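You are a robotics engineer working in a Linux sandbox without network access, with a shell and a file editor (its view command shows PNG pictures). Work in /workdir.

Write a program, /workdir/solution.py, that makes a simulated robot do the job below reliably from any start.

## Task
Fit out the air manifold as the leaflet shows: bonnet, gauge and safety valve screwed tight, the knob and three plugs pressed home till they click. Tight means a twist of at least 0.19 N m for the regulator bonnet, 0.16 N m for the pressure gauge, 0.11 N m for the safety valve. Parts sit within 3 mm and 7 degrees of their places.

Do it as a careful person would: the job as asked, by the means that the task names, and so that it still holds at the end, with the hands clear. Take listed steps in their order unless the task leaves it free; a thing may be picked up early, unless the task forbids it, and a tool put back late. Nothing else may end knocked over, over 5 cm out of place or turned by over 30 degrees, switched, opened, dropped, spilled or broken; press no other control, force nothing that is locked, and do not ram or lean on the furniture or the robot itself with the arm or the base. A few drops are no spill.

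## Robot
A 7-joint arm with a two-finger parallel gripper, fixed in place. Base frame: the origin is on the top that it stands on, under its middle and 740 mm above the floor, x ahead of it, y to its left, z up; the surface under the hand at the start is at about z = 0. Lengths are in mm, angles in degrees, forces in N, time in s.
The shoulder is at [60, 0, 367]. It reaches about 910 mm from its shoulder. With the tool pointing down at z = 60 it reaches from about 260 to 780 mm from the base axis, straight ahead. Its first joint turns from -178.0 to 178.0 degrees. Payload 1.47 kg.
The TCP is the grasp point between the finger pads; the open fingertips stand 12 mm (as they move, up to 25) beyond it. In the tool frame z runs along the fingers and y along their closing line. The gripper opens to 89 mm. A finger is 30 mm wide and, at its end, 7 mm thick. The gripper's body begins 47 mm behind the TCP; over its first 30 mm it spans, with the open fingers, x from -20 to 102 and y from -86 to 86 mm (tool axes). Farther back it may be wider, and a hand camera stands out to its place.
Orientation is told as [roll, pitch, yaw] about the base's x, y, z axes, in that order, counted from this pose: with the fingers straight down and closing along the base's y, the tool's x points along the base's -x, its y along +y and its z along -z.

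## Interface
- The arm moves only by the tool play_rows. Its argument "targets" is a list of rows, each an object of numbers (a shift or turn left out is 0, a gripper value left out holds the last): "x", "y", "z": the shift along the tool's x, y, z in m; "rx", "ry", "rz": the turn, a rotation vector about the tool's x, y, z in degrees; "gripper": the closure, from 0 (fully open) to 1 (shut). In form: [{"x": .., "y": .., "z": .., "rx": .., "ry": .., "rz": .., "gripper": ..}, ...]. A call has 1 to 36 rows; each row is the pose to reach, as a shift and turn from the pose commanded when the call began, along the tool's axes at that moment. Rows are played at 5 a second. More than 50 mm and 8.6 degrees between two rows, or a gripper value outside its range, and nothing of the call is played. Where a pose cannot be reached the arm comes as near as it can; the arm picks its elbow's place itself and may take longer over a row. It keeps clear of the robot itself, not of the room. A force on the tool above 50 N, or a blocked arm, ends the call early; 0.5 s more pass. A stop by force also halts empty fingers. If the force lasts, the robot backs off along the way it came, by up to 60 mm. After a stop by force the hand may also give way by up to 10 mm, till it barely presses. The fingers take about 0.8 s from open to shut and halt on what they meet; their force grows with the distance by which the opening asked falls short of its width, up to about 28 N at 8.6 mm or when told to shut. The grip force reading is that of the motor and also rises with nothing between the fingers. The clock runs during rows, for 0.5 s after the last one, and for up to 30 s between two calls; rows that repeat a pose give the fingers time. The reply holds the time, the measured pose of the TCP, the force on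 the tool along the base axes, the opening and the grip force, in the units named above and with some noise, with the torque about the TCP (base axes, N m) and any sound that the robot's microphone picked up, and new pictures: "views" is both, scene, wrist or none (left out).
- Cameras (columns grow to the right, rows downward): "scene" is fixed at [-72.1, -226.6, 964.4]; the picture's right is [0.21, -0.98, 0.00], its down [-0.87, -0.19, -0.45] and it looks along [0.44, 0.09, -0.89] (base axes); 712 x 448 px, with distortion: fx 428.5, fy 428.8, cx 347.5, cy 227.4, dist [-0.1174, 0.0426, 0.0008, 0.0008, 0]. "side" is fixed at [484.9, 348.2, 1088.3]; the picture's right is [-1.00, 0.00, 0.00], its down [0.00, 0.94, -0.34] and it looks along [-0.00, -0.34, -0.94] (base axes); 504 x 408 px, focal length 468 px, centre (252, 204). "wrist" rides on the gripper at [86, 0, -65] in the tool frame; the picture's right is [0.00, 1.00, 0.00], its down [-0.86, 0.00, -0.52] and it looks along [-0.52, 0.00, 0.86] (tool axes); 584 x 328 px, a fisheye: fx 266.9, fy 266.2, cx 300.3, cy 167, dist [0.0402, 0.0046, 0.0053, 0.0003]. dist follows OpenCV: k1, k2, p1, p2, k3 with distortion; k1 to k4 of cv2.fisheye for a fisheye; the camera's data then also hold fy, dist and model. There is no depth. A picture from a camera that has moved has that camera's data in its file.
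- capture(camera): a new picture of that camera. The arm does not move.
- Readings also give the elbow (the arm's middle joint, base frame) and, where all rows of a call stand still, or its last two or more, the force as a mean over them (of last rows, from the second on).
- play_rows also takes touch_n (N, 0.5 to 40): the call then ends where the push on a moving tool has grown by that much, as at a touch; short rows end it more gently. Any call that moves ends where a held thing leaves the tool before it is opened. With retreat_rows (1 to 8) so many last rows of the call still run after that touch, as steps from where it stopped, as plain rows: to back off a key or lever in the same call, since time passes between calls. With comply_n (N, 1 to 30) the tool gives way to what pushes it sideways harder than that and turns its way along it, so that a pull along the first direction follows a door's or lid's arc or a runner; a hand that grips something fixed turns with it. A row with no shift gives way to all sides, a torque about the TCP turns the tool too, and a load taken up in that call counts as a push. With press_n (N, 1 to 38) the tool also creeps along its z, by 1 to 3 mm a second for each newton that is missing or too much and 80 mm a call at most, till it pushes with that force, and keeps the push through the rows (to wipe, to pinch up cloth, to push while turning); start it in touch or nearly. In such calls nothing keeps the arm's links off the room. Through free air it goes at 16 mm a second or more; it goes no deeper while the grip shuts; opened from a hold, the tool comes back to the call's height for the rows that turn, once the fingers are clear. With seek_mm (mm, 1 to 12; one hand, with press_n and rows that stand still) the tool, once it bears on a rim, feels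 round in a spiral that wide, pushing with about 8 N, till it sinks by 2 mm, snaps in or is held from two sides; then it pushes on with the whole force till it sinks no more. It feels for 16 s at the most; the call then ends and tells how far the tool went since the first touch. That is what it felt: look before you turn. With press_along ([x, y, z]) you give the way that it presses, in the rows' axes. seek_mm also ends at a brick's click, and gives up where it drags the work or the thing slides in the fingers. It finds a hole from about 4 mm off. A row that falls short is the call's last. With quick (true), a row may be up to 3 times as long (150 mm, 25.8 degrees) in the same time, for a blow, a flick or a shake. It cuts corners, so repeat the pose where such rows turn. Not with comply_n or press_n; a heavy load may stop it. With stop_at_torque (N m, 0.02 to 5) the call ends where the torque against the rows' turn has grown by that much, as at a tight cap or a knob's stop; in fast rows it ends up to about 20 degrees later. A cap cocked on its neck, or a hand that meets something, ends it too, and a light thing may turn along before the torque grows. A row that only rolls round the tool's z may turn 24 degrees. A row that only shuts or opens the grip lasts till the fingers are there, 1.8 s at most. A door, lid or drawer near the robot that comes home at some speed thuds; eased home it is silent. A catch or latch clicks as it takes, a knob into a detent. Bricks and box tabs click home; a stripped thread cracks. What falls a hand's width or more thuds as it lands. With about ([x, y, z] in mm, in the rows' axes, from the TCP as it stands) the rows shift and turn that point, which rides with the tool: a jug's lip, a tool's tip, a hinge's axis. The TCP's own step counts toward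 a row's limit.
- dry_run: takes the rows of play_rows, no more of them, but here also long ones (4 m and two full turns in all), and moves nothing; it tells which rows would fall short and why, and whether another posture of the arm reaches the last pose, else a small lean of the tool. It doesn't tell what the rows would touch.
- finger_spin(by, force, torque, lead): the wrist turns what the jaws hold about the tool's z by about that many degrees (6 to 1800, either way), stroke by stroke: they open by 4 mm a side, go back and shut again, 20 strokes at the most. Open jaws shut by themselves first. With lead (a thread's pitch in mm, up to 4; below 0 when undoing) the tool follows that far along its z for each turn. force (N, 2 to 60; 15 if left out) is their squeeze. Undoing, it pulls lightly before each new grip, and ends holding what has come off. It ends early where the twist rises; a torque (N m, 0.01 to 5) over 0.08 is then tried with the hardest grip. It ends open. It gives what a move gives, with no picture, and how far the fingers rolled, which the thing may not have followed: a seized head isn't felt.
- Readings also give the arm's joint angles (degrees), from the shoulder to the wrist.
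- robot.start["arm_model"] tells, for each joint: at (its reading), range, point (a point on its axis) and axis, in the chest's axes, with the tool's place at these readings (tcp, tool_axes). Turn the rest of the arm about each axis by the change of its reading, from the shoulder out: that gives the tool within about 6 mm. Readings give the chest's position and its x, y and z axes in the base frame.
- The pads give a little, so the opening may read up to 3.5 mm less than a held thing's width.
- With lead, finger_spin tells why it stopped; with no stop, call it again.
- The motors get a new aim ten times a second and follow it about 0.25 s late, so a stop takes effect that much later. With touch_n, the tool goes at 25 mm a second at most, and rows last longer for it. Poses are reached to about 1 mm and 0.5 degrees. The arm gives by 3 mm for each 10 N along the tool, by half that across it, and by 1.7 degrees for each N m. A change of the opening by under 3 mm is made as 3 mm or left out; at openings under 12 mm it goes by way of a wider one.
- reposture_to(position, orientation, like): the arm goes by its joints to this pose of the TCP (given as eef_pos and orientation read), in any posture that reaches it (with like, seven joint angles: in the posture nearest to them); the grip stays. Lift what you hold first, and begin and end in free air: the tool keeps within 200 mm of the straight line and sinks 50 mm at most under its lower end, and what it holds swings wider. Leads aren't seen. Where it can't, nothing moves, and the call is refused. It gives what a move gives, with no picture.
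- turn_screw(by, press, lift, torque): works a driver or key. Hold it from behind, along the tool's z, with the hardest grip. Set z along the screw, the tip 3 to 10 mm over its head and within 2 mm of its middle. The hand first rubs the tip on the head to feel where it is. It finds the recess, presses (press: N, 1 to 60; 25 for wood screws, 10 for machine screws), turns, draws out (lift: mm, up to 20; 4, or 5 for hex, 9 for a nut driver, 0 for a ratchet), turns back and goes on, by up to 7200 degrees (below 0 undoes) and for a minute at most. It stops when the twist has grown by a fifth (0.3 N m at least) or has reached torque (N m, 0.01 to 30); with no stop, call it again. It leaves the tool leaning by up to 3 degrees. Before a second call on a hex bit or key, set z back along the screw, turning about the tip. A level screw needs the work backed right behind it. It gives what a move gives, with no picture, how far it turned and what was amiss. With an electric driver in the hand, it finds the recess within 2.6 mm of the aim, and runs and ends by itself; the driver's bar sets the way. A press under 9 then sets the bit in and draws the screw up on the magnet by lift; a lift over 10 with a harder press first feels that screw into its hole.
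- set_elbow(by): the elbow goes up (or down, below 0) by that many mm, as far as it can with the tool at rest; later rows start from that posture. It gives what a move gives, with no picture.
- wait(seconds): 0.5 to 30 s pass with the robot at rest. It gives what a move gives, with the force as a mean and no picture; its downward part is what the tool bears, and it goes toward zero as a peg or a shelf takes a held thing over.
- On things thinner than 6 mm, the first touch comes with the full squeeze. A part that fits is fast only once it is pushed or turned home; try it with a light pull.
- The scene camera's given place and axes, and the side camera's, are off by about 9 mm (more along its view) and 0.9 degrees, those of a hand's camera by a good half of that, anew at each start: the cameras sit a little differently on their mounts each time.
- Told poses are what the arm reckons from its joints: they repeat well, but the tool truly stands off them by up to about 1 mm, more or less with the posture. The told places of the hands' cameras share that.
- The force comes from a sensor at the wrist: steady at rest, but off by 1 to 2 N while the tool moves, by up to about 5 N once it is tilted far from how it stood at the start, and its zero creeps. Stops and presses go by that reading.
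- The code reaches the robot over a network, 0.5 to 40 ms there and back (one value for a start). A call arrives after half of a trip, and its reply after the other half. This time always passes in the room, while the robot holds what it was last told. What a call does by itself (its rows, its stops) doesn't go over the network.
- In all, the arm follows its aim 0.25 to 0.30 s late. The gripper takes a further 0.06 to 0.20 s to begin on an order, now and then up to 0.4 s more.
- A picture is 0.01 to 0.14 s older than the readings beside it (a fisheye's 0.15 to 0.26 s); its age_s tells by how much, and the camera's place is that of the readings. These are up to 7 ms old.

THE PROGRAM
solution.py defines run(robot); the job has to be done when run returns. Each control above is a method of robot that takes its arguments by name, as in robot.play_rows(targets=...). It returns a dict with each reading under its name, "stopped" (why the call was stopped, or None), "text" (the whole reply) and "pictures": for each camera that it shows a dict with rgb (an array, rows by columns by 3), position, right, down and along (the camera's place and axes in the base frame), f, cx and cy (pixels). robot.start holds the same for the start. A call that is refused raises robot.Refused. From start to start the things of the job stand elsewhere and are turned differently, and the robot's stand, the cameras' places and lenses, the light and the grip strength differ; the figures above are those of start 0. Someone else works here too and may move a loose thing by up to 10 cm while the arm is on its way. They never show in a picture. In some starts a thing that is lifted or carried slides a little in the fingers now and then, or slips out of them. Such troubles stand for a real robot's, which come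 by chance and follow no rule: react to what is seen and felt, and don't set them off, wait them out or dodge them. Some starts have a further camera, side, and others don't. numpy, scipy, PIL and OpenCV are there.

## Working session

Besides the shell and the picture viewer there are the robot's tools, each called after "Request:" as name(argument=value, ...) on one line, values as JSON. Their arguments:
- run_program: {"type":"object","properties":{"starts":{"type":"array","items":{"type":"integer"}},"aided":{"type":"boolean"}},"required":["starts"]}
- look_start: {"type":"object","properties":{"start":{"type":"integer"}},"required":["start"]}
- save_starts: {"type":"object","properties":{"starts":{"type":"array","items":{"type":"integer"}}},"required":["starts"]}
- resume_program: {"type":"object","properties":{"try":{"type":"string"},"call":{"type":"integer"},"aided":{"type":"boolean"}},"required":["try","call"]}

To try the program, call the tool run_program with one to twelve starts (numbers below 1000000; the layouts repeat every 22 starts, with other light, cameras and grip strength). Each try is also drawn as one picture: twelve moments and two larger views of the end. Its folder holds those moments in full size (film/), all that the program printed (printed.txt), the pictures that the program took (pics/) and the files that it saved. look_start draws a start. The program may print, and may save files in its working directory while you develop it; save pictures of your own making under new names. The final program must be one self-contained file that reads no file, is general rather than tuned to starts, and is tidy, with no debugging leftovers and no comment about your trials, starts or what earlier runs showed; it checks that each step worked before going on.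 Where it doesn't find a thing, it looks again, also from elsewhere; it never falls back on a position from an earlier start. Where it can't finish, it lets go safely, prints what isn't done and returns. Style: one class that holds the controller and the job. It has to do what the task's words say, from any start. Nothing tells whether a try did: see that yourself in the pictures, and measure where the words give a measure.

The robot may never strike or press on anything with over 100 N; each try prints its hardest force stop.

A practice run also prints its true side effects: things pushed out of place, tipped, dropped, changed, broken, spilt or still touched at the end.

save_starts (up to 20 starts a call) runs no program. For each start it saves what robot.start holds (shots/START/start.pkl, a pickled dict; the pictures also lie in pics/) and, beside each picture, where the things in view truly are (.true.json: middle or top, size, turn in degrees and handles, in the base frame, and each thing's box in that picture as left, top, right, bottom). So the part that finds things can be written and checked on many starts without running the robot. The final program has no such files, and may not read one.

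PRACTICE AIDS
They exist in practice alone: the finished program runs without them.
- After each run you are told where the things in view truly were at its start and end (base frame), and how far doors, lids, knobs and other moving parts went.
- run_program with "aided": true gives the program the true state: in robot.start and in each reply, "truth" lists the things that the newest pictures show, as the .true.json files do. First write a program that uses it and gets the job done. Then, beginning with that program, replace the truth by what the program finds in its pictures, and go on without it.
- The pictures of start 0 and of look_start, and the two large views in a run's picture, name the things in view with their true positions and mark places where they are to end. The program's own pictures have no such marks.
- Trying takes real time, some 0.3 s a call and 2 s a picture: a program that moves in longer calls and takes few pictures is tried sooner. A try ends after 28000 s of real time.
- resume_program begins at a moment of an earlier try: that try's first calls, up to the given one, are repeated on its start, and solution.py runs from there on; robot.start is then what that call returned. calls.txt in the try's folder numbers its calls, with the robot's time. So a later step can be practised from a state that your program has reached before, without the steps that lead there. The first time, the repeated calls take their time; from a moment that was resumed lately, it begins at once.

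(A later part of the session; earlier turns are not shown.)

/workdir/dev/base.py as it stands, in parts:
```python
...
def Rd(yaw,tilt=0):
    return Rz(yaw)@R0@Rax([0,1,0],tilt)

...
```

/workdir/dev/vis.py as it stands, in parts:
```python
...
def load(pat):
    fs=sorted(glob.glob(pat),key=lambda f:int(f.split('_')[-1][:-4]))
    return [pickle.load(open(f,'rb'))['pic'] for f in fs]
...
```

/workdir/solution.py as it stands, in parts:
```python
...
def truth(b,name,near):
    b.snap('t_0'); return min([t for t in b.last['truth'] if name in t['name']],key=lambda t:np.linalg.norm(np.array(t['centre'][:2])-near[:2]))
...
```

View /tmp/o.png

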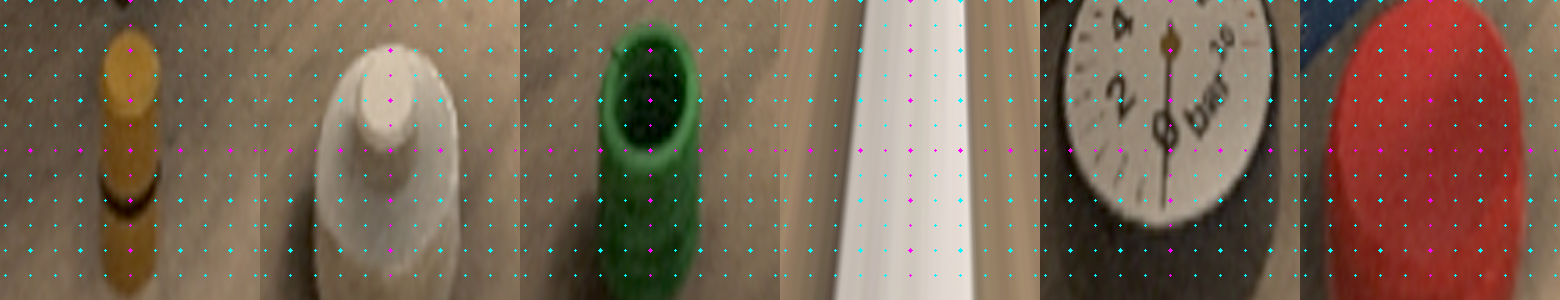

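```bash
cd /workdir; cat > src/a_geometry.py <<'E'
"""Fit out the air manifold as its leaflet shows.

The hand camera is calibrated on the manifold itself. Each part is found by fitting its shape to
the pictures, taken with a grip that is checked against a model of the bench, stood upright where
it lies, and then felt into its place. Lengths are in mm, angles in degrees, in the base frame.
"""
import functools
import itertools
from types import SimpleNamespace as Record

import cv2
import numpy as np
from scipy.ndimage import map_coordinates
from scipy.optimize import least_squares, minimize
from scipy.spatial.transform import Rotation

# ---------------------------------------------------------------------------------- geometry

EX, EY, UP = np.eye(3)
POINTING_DOWN = np.diag([-1.0, 1.0, -1.0])


def unit(vector):
    return np.asarray(vector, float) / np.linalg.norm(vector)


def heading(angle):
    return np.array([np.cos(np.radians(angle)), np.sin(np.radians(angle)), 0.0])


def bearing(vector):
    return np.degrees(np.arctan2(vector[1], vector[0]))


def turn(axis, angle):
    return cv2.Rodrigues(unit(axis) * np.radians(angle))[0]


def turn_vector(rotation):
    return Rotation.from_matrix(rotation).as_rotvec(degrees=True)


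def frame_along(axis):
    """Any set of axes whose third one is the given direction."""
    first = unit(np.cross(axis, EX if abs(axis[0]) < 0.9 else EY))
    return np.column_stack([first, np.cross(axis, first), axis])


def tool_axes(yaw, pitch=0.0, roll=0.0):
    """The tool pointing down with its camera towards yaw, rolled about that way, then pitched."""
    return turn(UP, yaw + 180) @ POINTING_DOWN @ turn(EX, roll) @ turn(EY, pitch)


def box(centre, size, axes=np.eye(3)):
    return np.r_[centre, np.divide(size, 2), 0, np.ravel(axes)]


def rod(start, end, radius):
    length = np.linalg.norm(np.subtract(end, start))
    axes = frame_along(unit(np.subtract(end, start)))
    return np.r_[np.add(start, end) / 2, radius, radius, length / 2, 1, axes.ravel()]


def distances(points, solids):
    """Signed distance from each solid (rows) to each point (columns)."""
    solids = np.asarray(solids)
    local = np.abs((points[None] - solids[:, None, :3]) @ solids[:, 7:].reshape(-1, 3, 3))
    is_rod = solids[:, 6] > 0
    local[is_rod, :, 0] = np.hypot(local[is_rod, :, 0], local[is_rod, :, 1])
    local[is_rod, :, 1] = -1e3
    beyond = local - solids[:, None, 3:6]
    return np.linalg.norm(np.maximum(beyond, 0), axis=2) + np.minimum(beyond.max(2), 0)


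def clearance(points, solids, enough=30.0):
    """Each point's distance to the nearest solid, counted up to enough."""
    solids = np.asarray(solids)
    middle = points.mean(0)
    spread = np.linalg.norm(points - middle, axis=1).max()
    near = solids[distances(middle[None], solids)[:, 0] < spread + enough]
    return distances(points, near).min(0, initial=enough) if len(near) else np.full(len(points), enough)


def skin(low, high, step):
    """Points on the faces of a box."""
    lines = [np.linspace(a, b, int(np.ceil(abs(b - a) / step)) + 1) for a, b in zip(low, high)]
    grid = np.stack(np.meshgrid(*lines), -1).reshape(-1, 3)
    return grid[((grid == low) | (grid == high)).any(1)]


def outline(solid, sides=16):
    """Points whose convex hull is the solid."""
    angles = np.radians(np.arange(0, 360, 360 / sides) if solid[6] else np.arange(45, 360, 90))
    ring = np.c_[np.cos(angles), np.sin(angles)] * (1 if solid[6] else np.sqrt(2))
    points = np.r_[np.c_[ring, -np.ones(len(ring))], np.c_[ring, np.ones(len(ring))]]
    return solid[:3] + points * solid[3:6] @ solid[7:].reshape(3, 3).T


# ---------------------------------------------------------------------------------- the robot

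SHOULDER = np.array([60.0, 0.0, 367.0])
UPPER_ARM, FOREARM = np.array([52.5, 0, 293]), np.array([-77.5, 0, 342.5])
WRIST_OFFSET, HAND_LENGTH = np.array([-76.0, 0, 97]), 149.9
FLANGE_TO_TOOL = np.diag([-1.0, -1.0, 1.0])
JOINT_LOW = np.array([-172, -112, -172, 2, -170, -90, -170])
JOINT_HIGH = np.array([172, 114, 172, 177, 170, 130, 170])
FULL_OPENING = 89.0
STAND = [box([-3, 40.5, 85], [274, 345, 30]), rod([0, 0, 0], [0, 0, 70], 122),
         rod([-105, 168, 100], [-105, 168, 1100], 30)]
COLUMN = rod([60, 0, 100], [60, 0, 430], 68)


def forward(joints):
    """The tool's position and axes, and the arm's line from the shoulder to the hand."""
    axes, line = np.eye(3), [SHOULDER]
    for index, angle in enumerate(np.radians(joints)):
        c, s = np.cos(angle), np.sin(angle)
        axes = axes @ ([[c, 0, s], [0, 1, 0], [-s, 0, c]] if index % 2 else [[c, -s, 0], [s, c, 0], [0, 0, 1]])
        if index == 2:
            line += [SHOULDER + axes[:, 2] * UPPER_ARM[2], SHOULDER + axes @ UPPER_ARM]
        elif index == 3:
            line += [line[-1] + axes @ (FOREARM * [1, 0, 0.25]), line[-1] + axes @ FOREARM]
        elif index == 5:
            line += [line[-1] + axes @ (WRIST_OFFSET * EX), line[-1] + axes @ WRIST_OFFSET]
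    return line[-1] + axes[:, 2] * HAND_LENGTH, axes @ FLANGE_TO_TOOL, np.array(line)


def postures(position, axes):
    """All elbow-up joint angles with the third joint at zero that give this pose of the tool."""
    flange = axes @ FLANGE_TO_TOOL
    upper, fore = np.linalg.norm(UPPER_ARM), np.linalg.norm(FOREARM)
    upper_bend, fore_bend = np.arctan2(*UPPER_ARM[::2]), np.arctan2(*FOREARM[::2])

    def solve(last):
        c, s = np.cos(last)[:, None], np.sin(last)[:, None]
        x, y, z = c * flange[:, 0] - s * flange[:, 1], s * flange[:, 0] + c * flange[:, 1], flange[:, 2]
        wrist = position - z * (HAND_LENGTH + WRIST_OFFSET[2]) - x * WRIST_OFFSET[0] - SHOULDER
        first, out = np.arctan2(wrist[:, 1], wrist[:, 0]), np.hypot(wrist[:, 0], wrist[:, 1])
        cosine = (out ** 2 + wrist[:, 2] ** 2 - upper ** 2 - fore ** 2) / (2 * upper * fore)
        bend = np.arccos(np.where(np.abs(cosine) < 1, cosine, np.nan))
        lean = np.arctan2(out, wrist[:, 2]) - np.arctan2(fore * np.sin(bend), upper + fore * np.cos(bend))
        slope = lean + bend - fore_bend
        side = np.c_[-np.sin(first), np.cos(first), 0 * first]
        along = np.c_[np.cos(first) * np.sin(slope), np.sin(first) * np.sin(slope), np.cos(slope)]
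        fifth = np.arctan2(-(y * np.cross(side, along)).sum(1), (y * side).sum(1))
        sixth = np.arctan2(-(x * along).sum(1), along @ z)
        second = lean - upper_bend
        return np.degrees(np.c_[first, second, 0 * first, slope - second, fifth, sixth, last]), (y * along).sum(1)

    trial = np.radians(np.arange(-171, 172, 3.0))
    miss = solve(trial)[1]
    at = np.flatnonzero(miss[:-1] * miss[1:] < 0)
    found, miss = solve(trial[at] + np.radians(3) * miss[at] / (miss[at] - miss[at + 1]))
    return list(found[(np.abs(miss) < 0.01) & (found > JOINT_LOW).all(1) & (found < JOINT_HIGH).all(1)])


def fingertip(opening):
    """How far the fingertips stand beyond the TCP."""
    return np.sqrt(55 ** 2 - (35.465 - (FULL_OPENING - opening) / 2) ** 2) - 30.04


def finger_boxes(opening):
    """Corners of the boxes that make up the finger on the tool's +y side."""
    y, z = opening / 2, fingertip(opening)
    return [([-15, y, z - 10], [15, y + 7, z]), ([-15, y, z - 42], [15, y + 8, z - 10]),
            ([-10, y + 8, z - 42], [10, y + 14, z - 10]), ([-15, y + 4, z - 54], [15, y + 18, z - 40]),
            ([-15, y + 10, z - 68], [15, y + 33, z - 52]), ([-13, 30, -95], [13, y / 1.5 + 58, z - 66])]


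@functools.lru_cache(maxsize=None)
def hand_points(opening, step=5):
    """The hand's surface in the tool frame, and which of its points are on the fingers."""
    finger = np.vstack([skin(low, high, step * (1 if index < 3 else 2.5))
                        for index, (low, high) in enumerate(finger_boxes(opening))])
    body = np.vstack([skin(low, high, 3 * step) for low, high in [
        ([-25, -52, -85], [25, 52, -47]), ([-38, -48, -160], [38, 48, -85]), ([-58, -17, -121], [-35, 17, -82]),
        ([75, -13, -101], [99, 13, -67]), ([99, -13, -98], [113, 13, -80]), ([38, -10, -128], [90, 10, -95]),
        ([-15, -68, -200], [15, -45, -155])]])
    points = np.vstack([finger, finger * [1, -1, 1], body])
    return points, (np.arange(len(points)) < 2 * len(finger)) & (points[:, 2] > fingertip(opening) - 43)


def arm_gap(joints, hand, solids):
    """The least room between the arm's links and the solids, the hand or the arm's own column."""
    line = forward(joints)[2]
    upper, fore = np.linspace(line[0], line[1], 5), np.linspace(line[3], line[4], 6)
    wrist = np.array([line[4], line[5], line[6]])
    balls = np.vstack([upper[1:], line[2], fore, wrist])
    radii = np.r_[[65] * 5, [52] * 6, [50] * 3]
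    own = [COLUMN, rod(line[0], line[1], 65)]
    return min((np.minimum(clearance(balls, solids, 100), balls[:, 2]) - radii).min(),
               clearance(wrist, own, 100).min() - 50,
               clearance(hand, own + [rod(line[3], fore[-2], 45)]).min())
E
cat > /tmp/a.py <<'E'
import sys,time; sys.path.insert(0,'src'); sys.path.insert(0,'dev')
from a_geometry import *
import base
np.set_printoptions(precision=1,suppress=True,linewidth=200)
q=[-96.71, -52.96, 75.86, 132.37, 53.35, 74.83, 131.15]; print(forward(q))
print(np.abs(tool_axes(0,20)-base.Rd(180,20)).max())
for p,R in (([418,42,169],base.Rd(270,50)),([395,-110,170],base.Rd(180)),([395,-110,40],base.Rd(180,50)),([395,-110,40],base.Rd(170,30)),([211,-23,29],base.Rd(28,45)),([260,0,60],base.Rd(180)),([780,0,60],base.Rd(180))):
    t=time.time(); Q=postures(np.array(p,float),R); t=time.time()-t
    print(p,round(t*1e3,2))
    for q in Q: 
        a,b,_=forward(q); t=time.time(); g=arm_gap(q,a+hand_points(30,10)[0]@b.T,STAND); print('   ',q,np.abs(a-p).max().round(2),np.abs(b-R).max().round(4),round(g),round((time.time()-t)*1e3,2))
print(len(hand_points(30)[0]),len(hand_points(30,10)[0]))
E
python /tmp/a.py
```

```text
(array([459.7, -55.2, 261.8]), array([[-1., -0.,  0.],
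       [-0.,  1.,  0.],
       [-0.,  0., -1.]]), array([[ 60. ,   0. , 367. ],
       [ 87.3, 232.3, 543.5],
       [137. , 218.7, 553.7],
       [246.2, 188.3, 576. ],
       [409.5,   1.9, 508.7],
       [459.6, -55.3, 508.7],
       [459.6, -55.3, 411.7]]))
1.1102230246251565e-16
[418, 42, 169] 0.54
    [ -18.1   11.1   -0.   141.    54.9   62.9 -150. ] 0.0 0.0 30 1.66
    [ -26.3   39.7   -0.   117.3 -129.4  -62.7   23.3] 0.0 0.0 30 1.81
[395, -110, 170] 0.38
    [-18.2  -5.   -0.  152.4   0.   32.6 -18.2] 0.0 0.0 30 0.52
[395, -110, 40] 0.34
    [-38.5  61.4  -0.  157.2 -28.7 -82.7 -23.1] 0.01 0.0002 1 0.56
[395, -110, 40] 0.31
    [-24.4  38.9  -0.  163.6  -9.1 -52.   -6.9] 0.0 0.0 30 0.51
[211, -23, 29] 0.29
    [ 13.3  55.7   0.  122.  165.8 -47.2  -0.8] 0.0 0.0 30 0.47
[260, 0, 60] 0.3
    [ 21.9   8.3   0.  171.7  79.4  -0.  -57.5] 0.0 0.0 30 0.5
    [-21.9   8.3  -0.  171.7 -79.4  -0.   57.5] 0.0 0.0 30 0.5
[780, 0, 60] 0.29
    [ 0.  80.3  0.  32.   0.  67.7  0. ] 0.0 0.0 30 0.42
1448 466
```

```bash
cd /workdir; sed -i 's/JOINT_LOW = .*/JOINT_LOW = np.array([-172, -112, -172, 2, -170, -90, -173])/; s/JOINT_HIGH = .*/JOINT_HIGH = np.array([172, 114, 172, 177, 170, 130, 173])/; s/np.arange(-171, 172, 3.0)/np.arange(-175, 176, 2.5)/; s/np.radians(3) \* miss/np.radians(2.5) * miss/' src/a_geometry.py
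cat > src/b_kit.py <<'E'


# ---------------------------------------------------------------------------------- the kit

# The manifold's frame: its origin is on the bench under the regulator boss, x runs along the body.
BODY_LENGTH, BODY_WIDTH, BODY_TOP, BODY_MIDDLE = 305, 54, 34, 122
BOSS_TOP, FITTING_TOP = 46, 62
GAUGE_PORT, VALVE_PORT, FITTINGS = 70, 130, (175, 215, 255)
# Round edges of the manifold as (x, z, radius).
RIMS = np.array([(0, BOSS_TOP, 16.4), (0, BOSS_TOP, 6.8), (GAUGE_PORT, BODY_TOP, 6.8), (VALVE_PORT, BODY_TOP, 6.8)]
                + [(x, FITTING_TOP, 11.2) for x in FITTINGS])
E
cat > src/c_vision.py <<'E'


# ---------------------------------------------------------------------------------- pictures

def project(view, points):
    """Pixels of points in a view."""
    local = (points - view.origin) @ view.axes
    out, k = np.hypot(local[..., 0], local[..., 1]) + 1e-9, view.dist
    angle = np.arctan2(out, local[..., 2])
    if view.fisheye:
        radius = angle * (1 + k[0] * angle ** 2 + k[1] * angle ** 4 + k[2] * angle ** 6 + k[3] * angle ** 8)
    else:
        slope = np.tan(np.minimum(angle, 1.0))
        radius = slope * (1 + k[0] * slope ** 2 + k[1] * slope ** 4)
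    return local[..., :2] * (np.minimum(radius, 9) / out)[..., None] * view.focal + view.centre


def rays(view, pixels):
    """Directions in which a view's pixels look."""
    flat, k = (pixels - view.centre) / view.focal, view.dist
    radius = np.linalg.norm(flat, axis=-1) + 1e-9
    t = radius
    for _ in range(8):
        t = radius / (1 + k[0] * t ** 2 + k[1] * t ** 4 + view.fisheye * (k[2] * t ** 6 + k[3] * t ** 8))
    angle = t if view.fisheye else np.arctan(t)
    return np.concatenate([flat * (np.sin(angle) / radius)[..., None], np.cos(angle)[..., None]], -1) @ view.axes.T


def on_level(view, pixels, height):
    """Where a view's pixels meet the level plane at this height."""
    ways = rays(view, pixels)
    return view.origin + ways * ((height - view.origin[2]) / np.minimum(ways[..., 2:], -1e-3))


def sample(image, pixels):
    """An image's values at pixels, zero outside it."""
    return map_coordinates(image, [pixels[..., 1], pixels[..., 0]], order=1)


def shadow_of(view, solids, margin=0):
    """The pixels that the solids cover."""
    mask = np.zeros(view.rgb.shape[:2], np.uint8)
    for solid in solids:
        points = skin(-solid[3:6], solid[3:6], 25)
        if solid[6]:
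            points[:, :2] *= solid[3] / np.maximum(np.hypot(points[:, :1], points[:, 1:2]), solid[3])
        points = solid[:3] + points @ solid[7:].reshape(3, 3).T
        points = points[(points - view.origin) @ view.axes[:, 2] > 0.3 * np.linalg.norm(points - view.origin, axis=1)]
        if len(points) > 2:
            cv2.fillConvexPoly(mask, cv2.convexHull(np.round(project(view, points)).astype(np.int32)), 1)
    return cv2.dilate(mask, np.ones((2 * margin + 1,) * 2, np.uint8)) > 0


def hidden_pixels(view, margin):
    """The pixels that show the robot itself, or lie outside the lens."""
    line = forward(view.joints)[2]
    solids = STAND + [COLUMN, rod(line[0], line[1], 70)]
    position, axes = view.tool
    for (low, high), side in itertools.product(finger_boxes(view.opening), ([1, 1, 1], [1, -1, 1])):
        solids.append(box(position + axes @ (np.add(low, high) / 2 * side), np.subtract(high, low), axes))
    rows, columns = np.indices(view.rgb.shape[:2])
    outside = view.fisheye & (np.hypot(columns - view.centre[0], rows - view.centre[1]) > 1.1 * view.focal[0])
    return shadow_of(view, solids, margin) | outside


def tones(view):
    """Per pixel: log brightness, log red over green and log green over blue, against the bench's."""
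    logs = np.log(view.rgb.astype(np.float32) + 6)
    tone = np.stack([np.log(view.rgb.mean(2, dtype=np.float32) + 6),
                     logs[..., 0] - logs[..., 1], logs[..., 1] - logs[..., 2]], -1)
    rows, columns = np.indices(tone.shape[:2])[:, ::4, ::4]
    spots = on_level(view, np.stack([columns, rows], -1), 0)
    coarse = tone[::4, ::4]
    near = ~view.hidden[::4, ::4] & (np.linalg.norm(spots - [400, 0, 0], axis=-1) < 600)
    brown = near & (coarse[..., 1] > 0.04) & (coarse[..., 2] > 0.04) & (coarse[..., 1:].sum(-1) > 0.25)
    return tone - np.median(coarse[brown] if brown.sum() > 100 else coarse.reshape(-1, 3), axis=0)


def blueness(view):
    return np.clip((-view.tones[..., 1:].sum(-1) - 0.95) * 4, -1, 1) * ~view.hidden


def level_grid(middle, reach, step, height):
    line = np.arange(-reach, reach + step / 2, step)
    x, y = np.meshgrid(middle[0] + line, middle[1] + line)
    return np.stack([x, y, np.full_like(x, height)], -1)


def find_slab(evidence, grid, length, width):
    """The rectangle with most evidence inside and least around it: (score up to 1, middle, yaw)."""
    step = grid[0, 1, 0] - grid[0, 0, 0]
    offsets = level_grid([0, 0], step * np.ceil((length / 2 + 25) / step), step, 0)
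    best = (-np.inf, None, None)
    for yaw in np.arange(0, 180, 2.0):
        beyond = np.maximum(np.abs(offsets @ heading(yaw)) - length / 2, np.abs(offsets @ heading(yaw + 90)) - width / 2)
        inside = np.clip(0.5 - beyond / step, 0, 1)
        around = np.clip(0.5 - (beyond - 20) / step, 0, 1) - inside
        kernel = (inside / inside.sum() - around / around.sum()) / 2
        scores = cv2.filter2D(evidence.astype(np.float32), -1, kernel.astype(np.float32), borderType=cv2.BORDER_CONSTANT)
        at = np.unravel_index(scores.argmax(), scores.shape)
        if scores[at] > best[0]:
            best = (float(scores[at]), grid[at] * [1, 1, 0], yaw)
    return best


def rim_points(origin, yaw, count=36):
    """Points round each of the manifold's rims."""
    ring = np.array([heading(angle) for angle in np.arange(0, 360, 360 / count)])
    return origin + (RIMS[:, :1] * heading(yaw) + RIMS[:, 1:2] * UP)[:, None] + RIMS[:, 2, None, None] * ring


def rim_normals(pixels):
    along = np.roll(pixels, -1, 1) - np.roll(pixels, 1, 1)
    return along[..., ::-1] * [1, -1] / np.linalg.norm(along, axis=-1, keepdims=True)


def match_rims(view, pixels, reach):
    """The shifted and scaled copy of the rims' pixels that lies best on edges of the picture."""
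    image = cv2.GaussianBlur(np.log(view.rgb.astype(np.float32) + 20), (0, 0), 1.2)
    slopes = np.stack([cv2.Sobel(image, -1, 1, 0), cv2.Sobel(image, -1, 0, 1)], -1) * ~view.hidden[..., None, None]
    angles = np.arange(8) * np.pi / 8
    edges = np.minimum(np.linalg.norm(slopes @ np.array([np.cos(angles), np.sin(angles)]), axis=2), 1.5)
    edges = np.pad(edges - np.roll(edges, 4, -1), ((1, 1), (1, 1), (0, 0)))
    normals = rim_normals(pixels).reshape(-1, 2)
    facing = np.round(np.arctan2(normals[:, 1], normals[:, 0]) * 8 / np.pi).astype(int) % 8
    shifts = level_grid([0, 0], reach, 1.0, 0)[..., :2].reshape(-1, 1, 2)
    best = (-np.inf, None)
    for scale in np.arange(0.92, 1.081, 0.01):
        trial = view.centre + (pixels.reshape(-1, 2) - view.centre) * scale + shifts
        at = np.clip(np.round(trial).astype(int) + 1, 0, np.array(edges.shape[1::-1]) - 1)
        scores = edges[at[..., 1], at[..., 0], facing].mean(1)
        if scores.max() > best[0]:
            best = (scores.max(), trial[scores.argmax()].reshape(pixels.shape))
    return best[1]


def snap_rims(view, pixels, reach):
    """The nearest strong edges across the rims: (their pixels, the normals, which ones were seen)."""
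    image = cv2.GaussianBlur(view.rgb.astype(np.float32), (0, 0), 0.6)
    normals, steps = rim_normals(pixels), np.arange(-reach - 0.5, reach + 0.51, 0.125)
    across = pixels[..., None, :] + normals[..., None, :] * steps[:, None]
    colours = np.stack([sample(image[..., channel], across) for channel in range(3)], -1)
    jumps = np.linalg.norm(colours[..., 8:, :] - colours[..., :-8, :], axis=-1) * np.exp(-0.3 * (steps[4:-4] / reach) ** 2)
    at = jumps.argmax(-1)
    in_view = (sample((~view.hidden).astype(np.float32), pixels) > 0.99).all(1, keepdims=True)
    seen = in_view & (jumps.max(-1) > 8) & (at > 0) & (at < jumps.shape[-1] - 1)
    return pixels + normals * steps[4:-4][at][..., None], normals, seen
E
cat > src/d_motion.py <<'E'


class ManifoldFitter:
    """Controls the arm and fits out the manifold. A step that fails raises RuntimeError."""

    def __init__(self, robot):
        self.robot = robot
        self.read(robot.start)
        self.position, self.axes = self.measured
        picture = robot.start["pictures"]["wrist"]
        camera = self.picture_axes(picture)
        self.told_mount = camera.T @ (picture["position"] - self.position), self.axes.T @ camera
        self.mount_error = np.zeros(6)
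        self.origin = self.yaw = None
        self.leaflet, self.blocks, self.loose, self.fitted = None, [], [], []
        self.held = None
        self.views = []

    # ------------------------------------------------------------------------------ moving

    def read(self, reply):
        self.reply = reply
        self.measured = (np.array(reply["eef_pos"], float),
                         Rotation.from_euler("xyz", reply["orientation"], degrees=True).as_matrix() @ POINTING_DOWN)
        self.joints = np.array(reply["joint angles"], float)
        self.opening = float(reply["grip_width"])
        return reply

    def rows_to(self, poses):
        rows = []
        for position, axes in poses:
            values = np.r_[self.axes.T @ (position - self.position) / 1000, turn_vector(self.axes.T @ axes)]
            rows.append(dict(zip(("x", "y", "z", "rx", "ry", "rz"), values.tolist())))
        return rows

    def play(self, poses, opening=None, **options):
        """Plays one row for each pose, keeps track of the commanded pose and tells why it stopped."""
        rows = self.rows_to(poses)
        if opening is not None:
            rows[0]["gripper"] = float(np.clip(1 - opening / FULL_OPENING, 0, 1))
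        stopped = self.read(self.robot.play_rows(targets=rows, **options))["stopped"] or ""
        position, axes = poses[-1]
        if "on the row's line" in stopped:
            way = unit(position - self.position)
            self.position, self.axes = self.position + way * (way @ (self.measured[0] - self.position)), axes
        elif stopped or "press_n" in options:
            self.position, self.axes = self.measured
        elif np.linalg.norm(self.measured[0] - position) > 15 or "out of reach" in self.reply["text"] \
                or "would meet" in self.reply["text"]:
            self.position, self.axes = self.measured
            raise RuntimeError("the arm fell short")
        else:
            self.position, self.axes = position, axes
        return stopped

    def line_to(self, position, axes, step):
        swing = turn_vector(self.axes.T @ axes)
        count = int(max(1, np.ceil(np.linalg.norm(position - self.position) / step), np.ceil(np.linalg.norm(swing) / 8)))
        return [(self.position + (position - self.position) * part,
                 self.axes @ Rotation.from_rotvec(swing * part, degrees=True).as_matrix())
                for part in np.arange(1, count + 1) / count]

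    def move(self, position, axes=None, step=30, opening=None):
        """Goes in a straight line through free air."""
        poses = self.line_to(position, self.axes if axes is None else axes, step)
        for first in range(0, len(poses), 36):
            stopped = self.play(poses[first:first + 36], opening)
            if stopped:
                raise RuntimeError(stopped)

    def feel(self, position, force, step=5):
        """Goes slowly in a straight line and tells whether it touched something on the way."""
        stopped = self.play(self.line_to(position, self.axes, step)[:36], touch_n=force)
        if stopped and "as much as was asked" not in stopped:
            raise RuntimeError(stopped)
        return bool(stopped)

    def grip(self, opening):
        self.play([(self.position, self.axes)], opening)

    def solids(self, without=None):
        """Everything known to stand on the bench; all below the leaflet's top till that is found."""
        if self.leaflet is None:
            return STAND + [box([0, 0, 0], [4000, 4000, 2 * LEAFLET_HEIGHT])]
        parts = [solid for part in self.loose + self.fitted if part is not without for solid in part_solids(part)]
        return STAND + self.manifold_solids() + self.leaflet + self.blocks + parts

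    def manifold_solids(self):
        axes = turn(UP, self.yaw)
        return [box(self.at(BODY_MIDDLE, 0, BODY_TOP / 2), [BODY_LENGTH, BODY_WIDTH, BODY_TOP], axes),
                box(self.at(BODY_MIDDLE, 0, 5), [BODY_LENGTH + 44, 22, 10], axes)] + \
            [rod(self.at(x, 0, 0), self.at(x, 0, z), radius) for x, z, radius in RIMS[[0, 4, 5, 6]]]

    def at(self, x, y, z):
        """A point given in the manifold's frame."""
        return self.origin + turn(UP, self.yaw) @ np.array([x, y, z], float)

    def free_air(self, joints, solids, opening=None):
        """The least room round the arm, the hand and what it holds in this posture."""
        position, axes, _ = forward(joints)
        points = hand_points(round(self.opening if opening is None else opening), 10)[0]
        if self.held:
            points = np.vstack([points] + [outline(solid, 6) for solid in part_solids(self.held)])
        points = position + points @ axes.T
        return min(points[:, 2].min(), clearance(points, solids).min(), arm_gap(joints, points, solids))

    def route_to(self, goal):
        """Postures, from the present one to the goal, between which the joints can turn in step."""
        solids, start = self.solids(), self.joints
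        ends = [(end, self.free_air(end, solids) - 3) for end in (start, goal)]

        def clear(a, b):
            return all(self.free_air(joints, solids) >= min([22] + [gap + np.abs(joints - end).max() / 3 for end, gap in ends])
                       for joints in np.linspace(a, b, int(np.abs(b - a).max() / 3) + 3)[1:-1])

        def raised(joints, share=1.0):
            return joints + share * (np.array([joints[0], -5, 0, 105, 0, 80, joints[6]]) - joints)

        middle = (start + goal) / 2
        detours = [[], [raised(middle, 0.3)], [raised(middle, 0.7)]] + \
            [[raised(start, a), raised(goal, b)] for a, b in itertools.product((0.3, 0.6, 1), repeat=2)]
        spread = np.random.default_rng(0).normal(size=(40, 2, 7)) * [15, 12, 0, 12, 30, 20, 30]
        detours += list(np.clip(np.array([raised(start, 0.4), raised(goal, 0.4)]) + spread, JOINT_LOW, JOINT_HIGH))
        for detour in detours:
            route = [start, *detour, goal]
            if all(self.free_air(joints, solids) > 22 for joints in detour) and all(map(clear, route, route[1:])):
                return route
        return None

    def travel(self, route):
        """Follows a route of postures."""
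        for a, b in zip(route, route[1:]):
            legs = int(np.ceil(np.abs((b - a) / [60, 60, 60, 60, 100, 100, 120]).max()))
            for joints in np.linspace(a, b, max(legs, 1) + 1)[1:]:
                self.reposture(joints)

    def reposture(self, joints):
        position, axes, _ = forward(joints)
        orientation = Rotation.from_matrix(axes @ POINTING_DOWN).as_euler("xyz", degrees=True)
        try:
            reply = self.robot.reposture_to(position=position.tolist(), orientation=orientation.tolist(),
                                            like=joints.tolist())
        except self.robot.Refused:
            for between in np.linspace(self.joints, joints, int(np.abs(joints - self.joints).max() / 20) + 2)[1:]:
                self.move(*forward(between)[:2], step=45)
            return
        self.position, self.axes = position, axes
        if self.read(reply)["stopped"]:
            self.position, self.axes = self.measured
            raise RuntimeError(reply["stopped"])

    def effort(self, joints):
        """How far and how awkward a posture is, in degrees."""
        return np.abs((joints - self.joints) * [1, 1, 0, 1, 1, 1, 0.7]).max() + self.strain(joints)

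    @staticmethod
    def strain(joints):
        return max(0, abs(joints[4]) - 90) + 2 * max(0, 15 - abs(joints[5])) + 2 * max(0, abs(joints[6]) - 155) \
            + 2 * max(0, 30 - joints[3]) + 2 * max(0, joints[3] - 165) + 20 * (joints[5] < 0)

    # ------------------------------------------------------------------------------ looking

    @staticmethod
    def picture_axes(picture):
        return Rotation.from_matrix(np.column_stack([picture[key] for key in ("right", "down", "along")])).as_matrix()

    def aim(self, view, mount_error):
        """Sets a hand camera's view to where the camera truly was."""
        view.origin = view.told[0] + view.told[1] @ mount_error[:3]
        view.axes = view.told[1] @ cv2.Rodrigues(np.radians(mount_error[3:]))[0]

    def make_view(self, picture, on_hand):
        axes = self.picture_axes(picture)
        view = Record(rgb=np.asarray(picture["rgb"]), origin=np.array(picture["position"], float), axes=axes,
                      focal=np.array([picture["f"], picture.get("fy", picture["f"])]),
                      centre=np.array([picture["cx"], picture["cy"]]), dist=picture.get("dist", np.zeros(5)),
                      fisheye=picture.get("model") == "fisheye",
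                      tool=self.measured, joints=self.joints, opening=self.opening)
        if on_hand:
            view.told = self.measured[0] + axes @ self.told_mount[0], axes
            self.aim(view, self.mount_error)
        view.hidden = hidden_pixels(view, 4 if self.mount_error.any() or not on_hand else 22)
        view.tones = tones(view)
        return view

    def snap(self):
        """Takes a picture with the hand camera once the arm is at rest."""
        self.read(self.robot.wait(seconds=0.5))
        self.views.append(self.make_view(self.robot.capture(camera="wrist")["pictures"]["wrist"], True))
        return self.views[-1]

    def look(self, target, distance, lean=0, towards=None, spin=None, half_turns=True):
        """Looks at a point, as nearly as it can leaning so far towards a bearing and spun to another."""
        solids, options = self.solids(), []
        offset, mount = self.told_mount[0] + self.mount_error[:3], self.told_mount[1]
        for tilt, way, roll, extra in itertools.product((0, 15, 30, 45), range(0, 360, 45), range(0, 360, 30), (0, 60, 130)):
            if tilt == 0 and way:
                continue
            along = turn(heading(way - 90), tilt) @ -UP
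            down = unit(heading(roll + (spin or 0)) - along * (along @ heading(roll + (spin or 0))))
            camera = np.column_stack([np.cross(down, along), down, along])
            wished = turn(heading((towards or 0) - 90), lean) @ -UP
            period = 180 if half_turns else 360
            cost = 5 * np.degrees(np.arccos(min(1, along @ wished))) + 2 * extra \
                + (0 if spin is None else 3 * min(roll % period, -roll % period))
            options.append((cost, target - along * (distance + extra) - camera @ offset, camera @ mount.T, along))
        options.sort(key=lambda option: option[0])
        found = []
        for cost, position, axes, along in options:
            if found and cost > min(found, key=lambda entry: entry[0])[0]:
                break
            sight = target - along * np.linspace(25, distance, 12)[:, None]
            for joints in postures(position, axes):
                if self.free_air(joints, solids) > 20 and clearance(sight, STAND + [COLUMN]).min() > 5:
                    found.append((cost + self.effort(joints), joints))
        for _, joints in sorted(found, key=lambda entry: entry[0])[:6]:
            route = self.route_to(joints)
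            if route:
                self.travel(route)
                return self.snap()
        raise RuntimeError("there is no way to look there")

    def find_manifold(self):
        """Finds the blue body from above, and which of its ends has the brass boss."""
        views = [self.make_view(picture, name == "wrist") for name, picture in self.robot.start["pictures"].items()]
        grid = level_grid([350, 0], 650, 6.0, BODY_TOP)
        evidence = np.sum([sample(blueness(view), project(view, grid)).clip(-0.3, 1) for view in views], 0)
        first = find_slab(evidence.clip(-1, 1), grid, BODY_LENGTH, BODY_WIDTH)[1:]
        self.move(self.position + UP * max(10, LEAFLET_HEIGHT + 70 - self.position[2]), opening=FULL_OPENING)
        for middle, yaw in [first] + [(450 * heading(way), way + 90) for way in (0, 45, -45, 90, -90)]:
            for _ in range(3):
                view = self.look(middle, 430, spin=yaw + 90)
                grid = level_grid(middle, 330, 3.0, BODY_TOP - 6)
                score, seen, yaw = find_slab(sample(blueness(view), project(view, grid)), grid, BODY_LENGTH, BODY_WIDTH)
                if score < 0.25:
                    break
                settled, middle = np.linalg.norm(seen - middle) < 90, seen
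                if settled and score > 0.5:
                    ends = [level_grid(middle + BODY_MIDDLE * heading(yaw + end), 15, 2.0, BOSS_TOP) for end in (180, 0)]
                    brass = [np.percentile(sample(view.tones[..., 2], project(view, end)), 80) for end in ends]
                    self.yaw = yaw + 180 * (brass[1] > brass[0])
                    self.origin = middle - BODY_MIDDLE * heading(self.yaw)
                    return
        raise RuntimeError("the manifold was not found")

    def adjust(self, marks, softness):
        """Fits the camera's mounting and the manifold's place to marks; returns their median miss."""
        def misses(values):
            points = rim_points(values[6:9], values[9])
            terms = [values[:3] / 7, values[3:6] / 0.5, values[8:9] * 3]
            for view, pixels, normals, seen in marks:
                self.aim(view, values[:6])
                terms.append(((project(view, points) - pixels) * normals).sum(-1)[seen] / softness)
            return np.concatenate(terms)

        def loss(squares):
            soft = np.array([np.log1p(squares), 1 / (1 + squares), -1 / (1 + squares) ** 2]) * 0.2
            soft[:, :7] = [squares[:7], np.ones(7), np.zeros(7)]
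            return soft

        result = least_squares(misses, np.r_[self.mount_error, self.origin, self.yaw], loss=loss)
        self.mount_error, self.origin, self.yaw = result.x[:6], result.x[6:9], result.x[9]
        for view in self.views:
            self.aim(view, self.mount_error)
        return np.median(np.abs(result.fun[7:])) * softness

    def calibrate_on(self, views):
        """Calibrates on these views of the manifold; returns the rims' median miss in pixels."""
        marks = []
        for view in views:
            pixels = match_rims(view, project(view, rim_points(self.origin, self.yaw)), 24)
            marks.append((view, *snap_rims(view, pixels, 2.5)))
            self.adjust(marks, 1.5)
        for reach in (4, 2.5, 1.5, 1.5):
            points = rim_points(self.origin, self.yaw)
            miss = self.adjust([(view, *snap_rims(view, project(view, points), reach)) for view in views], reach / 4)
        for view in self.views:
            view.hidden = hidden_pixels(view, 4)
        return miss

    def calibrate(self):
        """Looks at the manifold from several sides to learn its place and the camera's mounting."""
        views = []
        for distance in (215, 250):
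            for x, lean, towards, spin in [(122, 0, 0, 90), (122, 0, 0, -90), (215, 15, 0, 0), (215, 30, 90, -90),
                                           (122, 30, -90, 90), (30, 30, 180, 180), (30, 0, 0, 30)]:
                views.append(self.look(self.at(x, 0, 45), distance, lean, self.yaw + towards, self.yaw + spin, False))
            if self.calibrate_on(views) < 0.5:
                return
        raise RuntimeError("the hand camera could not be calibrated")
E
cat > dev/collect.py <<'E'

import pickle, time
LEAFLET_HEIGHT=270
def part_solids(p): return [p]
def slim(v): return {k:x for k,x in vars(v).items() if k not in('tones','hidden')}
class Dev(ManifoldFitter):
    def __init__(s,robot):
        super().__init__(robot); s.truth={}; s.tags=[]; s.tag='find'; s.note(robot.start)
        cap=robot.capture
    def note(s,o):
        for t in o.get('truth') or []:
            s.truth[(t['name'],round(t['centre'][0]/30),round(t['centre'][1]/30))]=t
    def snap(s):
        s.read(s.robot.wait(seconds=.5)); o=s.robot.capture(camera='wrist'); s.note(o)
        s.views.append(s.make_view(o['pictures']['wrist'],True)); s.views[-1].truth=o.get('truth'); s.views[-1].tag=s.tag
        return s.views[-1]
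    def reposture(s,j):
        t=s.reply['time_s']; a=s.joints; super().reposture(j); print('rep',s.reply['time_s'],np.abs(j-a).max().round(),'off',(s.joints-j).round(),np.linalg.norm(s.measured[0]-s.position).round(1))
    def move(s,*a,**k):
        print('move'); super().move(*a,**k)
def run(robot):
    f=Dev(robot)
    try:
        f.find_manifold(); print('MAN',f.origin,f.yaw)
        f.tag='high'
        for x,y in ((0,150),(250,150),(122,-150)): f.look(f.at(x,y,0),430,spin=f.yaw+90)
        T=list(f.truth.values())
        L=[t for t in T if t['name']=='leaflet'][0]
        f.leaflet=[box(L['centre'],[430,200,270],turn(UP,L['yaw']))]
        f.blocks=[box([*t['centre'][:2],25],[max(t['size'])]*2+[50]) for t in T if t['name']!='leaflet']
        f.tag='calib'; f.calibrate(); print('CAL',f.mount_error.round(2),f.origin.round(2),round(f.yaw,2))
        f.tag='survey'
        for x,y in ((-200,-120),(-200,120),(90,120),(90,-120),(380,-120),(380,120)):
            try: f.look(f.at(x,y,0),330,spin=f.yaw+90)
            except RuntimeError as e: print('FAIL',x,y,e)
        T=[t for t in f.truth.values() if 'block' not in t['name'] and t['name']!='leaflet']
        for t in sorted(T,key=lambda t:bearing(np.subtract(t['centre'],SHOULDER))):
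            f.tag=t['name']
            try: f.look(np.array(t['centre']),200)
            except RuntimeError as e: print('FAIL',t['name'],e)
    finally:
        pickle.dump(dict(views=[slim(v) for v in f.views],truth=list(f.truth.values()),mount_error=f.mount_error,origin=f.origin,yaw=f.yaw,told_mount=f.told_mount),open('data.pkl','wb'))
        print(' \n'*700)
E
cat src/a_geometry.py src/b_kit.py src/c_vision.py src/d_motion.py dev/collect.py > solution.py
cat > /tmp/a.py <<'E'
import sys,time,pickle; sys.path.insert(0,'.')
from solution import *
class Rb: pass
for S in range(22):
    r=Rb(); r.start=pickle.load(open(f'shots/{S}/start.pkl','rb')); f=ManifoldFitter(r); t=time.time()
    views = [f.make_view(picture, name == "wrist") for name, picture in r.start["pictures"].items()]
    grid = level_grid([350, 0], 650, 6.0, BODY_TOP)
    evidence = np.sum([sample(blueness(view), project(view, grid)).clip(-0.3, 1) for view in views], 0)
    print(S,len(views),find_slab(evidence.clip(-1, 1), grid, BODY_LENGTH, BODY_WIDTH),round(time.time()-t,1),f.position,f.joints.round())
E
python /tmp/a.py
```

```text
0 3 (0.6256049275398254, array([ 402., -110.,    0.]), np.float64(0.0)) 0.3 [459.8 -55.1 262. ] [-97. -53.  76. 132.  53.  75. 131.]
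1 3 (0.42145466804504395, array([450., 160.,   0.]), np.float64(46.0)) 0.3 [364.7 120.1 350.5] [  73.  -40.  -41.  139.  -26.   76. -134.]
2 3 (0.4383058249950409, array([ 408., -122.,    0.]), np.float64(0.0)) 0.3 [ 312.  -401.9  356.3] [-58.  -0.   0. 112.   0.  68. 122.]
3 3 (0.40432724356651306, array([ 258., -206.,    0.]), np.float64(178.0)) 0.3 [ 295.2 -294.2  282.7] [-57. -15.   6. 140.   2.  55. 127.]
4 3 (0.6812887787818909, array([450., 370.,   0.]), np.float64(46.0)) 0.3 [451.7 138.6 291.3] [ 104.  -38.  -74.  129.  -39.   69. -129.]
5 3 (0.6327764391899109, array([360., 118.,   0.]), np.float64(46.0)) 0.2 [409.3 -22.6 363.3] [  75.  -57.  -55.  131.  -43.   90. -143.]
6 3 (0.5100173950195312, array([198., 346.,   0.]), np.float64(90.0)) 0.2 [346.3 383.5 355. ] [  47.    1.    6.  111.   -0.   68. -127.]
7 3 (0.41941457986831665, array([216., 304.,   0.]), np.float64(90.0)) 0.3 [-63.  354.1 300.3] [104. -16.   5. 138.   2.  58. -72.]
8 3 (0.5490943193435669, array([426., 136.,   0.]), np.float64(44.0)) 0.3 [217.  295.5 308.9] [  55.  -26.    6.  144.    3.   61. -121.]
9 3 (0.6630858778953552, array([204., 418.,   0.]), np.float64(90.0)) 0.3 [180.3 328.9 268.2] [  63.  -19.    7.  146.    3.   53. -112.]
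10 3 (0.503596842288971, array([408., 106.,   0.]), np.float64(46.0)) 0.3 [460.5 -52.8 327.5] [-95. -52.  68. 126.  47.  83. 134.]
11 3 (0.3934263586997986, array([ 420., -170.,    0.]), np.float64(0.0)) 0.3 [ 504.5 -172.3  293.8] [  3.   4. -25. 119.   2.  58. 158.]
12 3 (0.5131503939628601, array([432., 286.,   0.]), np.float64(46.0)) 0.3 [462.  -22.7 330.5] [  85.   61. -114.  125.   53.   90.  133.]
13 3 (0.6789515614509583, array([ 372., -218.,    0.]), np.float64(0.0)) 0.3 [ 324.  -286.3  318.5] [-53. -15.   6. 134.   2.  61. 131.]
14 3 (0.564058244228363, array([528., 208.,   0.]), np.float64(46.0)) 0.2 [462.1 -20.7 288.5] [  75.  -34.  -70.  132.  -35.   65. -155.]
15 3 (0.5487015843391418, array([348.,  46.,   0.]), np.float64(48.0)) 0.2 [462.3 267.4 295.1] [  17.    5.   17.  117.   -2.   58. -145.]
16 3 (0.6746886968612671, array([366., 286.,   0.]), np.float64(44.0)) 0.3 [432.1 313.8 301.6] [  32.    5.    9.  116.   -1.   60. -139.]
17 3 (0.40649735927581787, array([222., 262.,   0.]), np.float64(90.0)) 0.3 [-54.9 483.1 297.7] [ 98.   7.   6. 114.  -1.  60. -76.]
18 3 (0.5182819962501526, array([384., 316.,   0.]), np.float64(42.0)) 0.3 [118.4 511.1 354.1] [ 78.   8.   6. 103.  -1.  69. -96.]
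19 3 (0.4583703279495239, array([420., 262.,   0.]), np.float64(44.0)) 0.3 [332.1 366.9 304. ] [  46.   -1.    8.  122.    0.   59. -127.]
20 3 (0.4390830099582672, array([324., 268.,   0.]), np.float64(44.0)) 0.3 [ 51.9 383.3 337. ] [ 84. -17.   6. 133.   2.  64. -90.]
21 3 (0.6839979887008667, array([318., 178.,   0.]), np.float64(46.0)) 0.2 [355.1 387.1 276.1] [  47.    6.    6.  118.   -1.   56. -127.]
```

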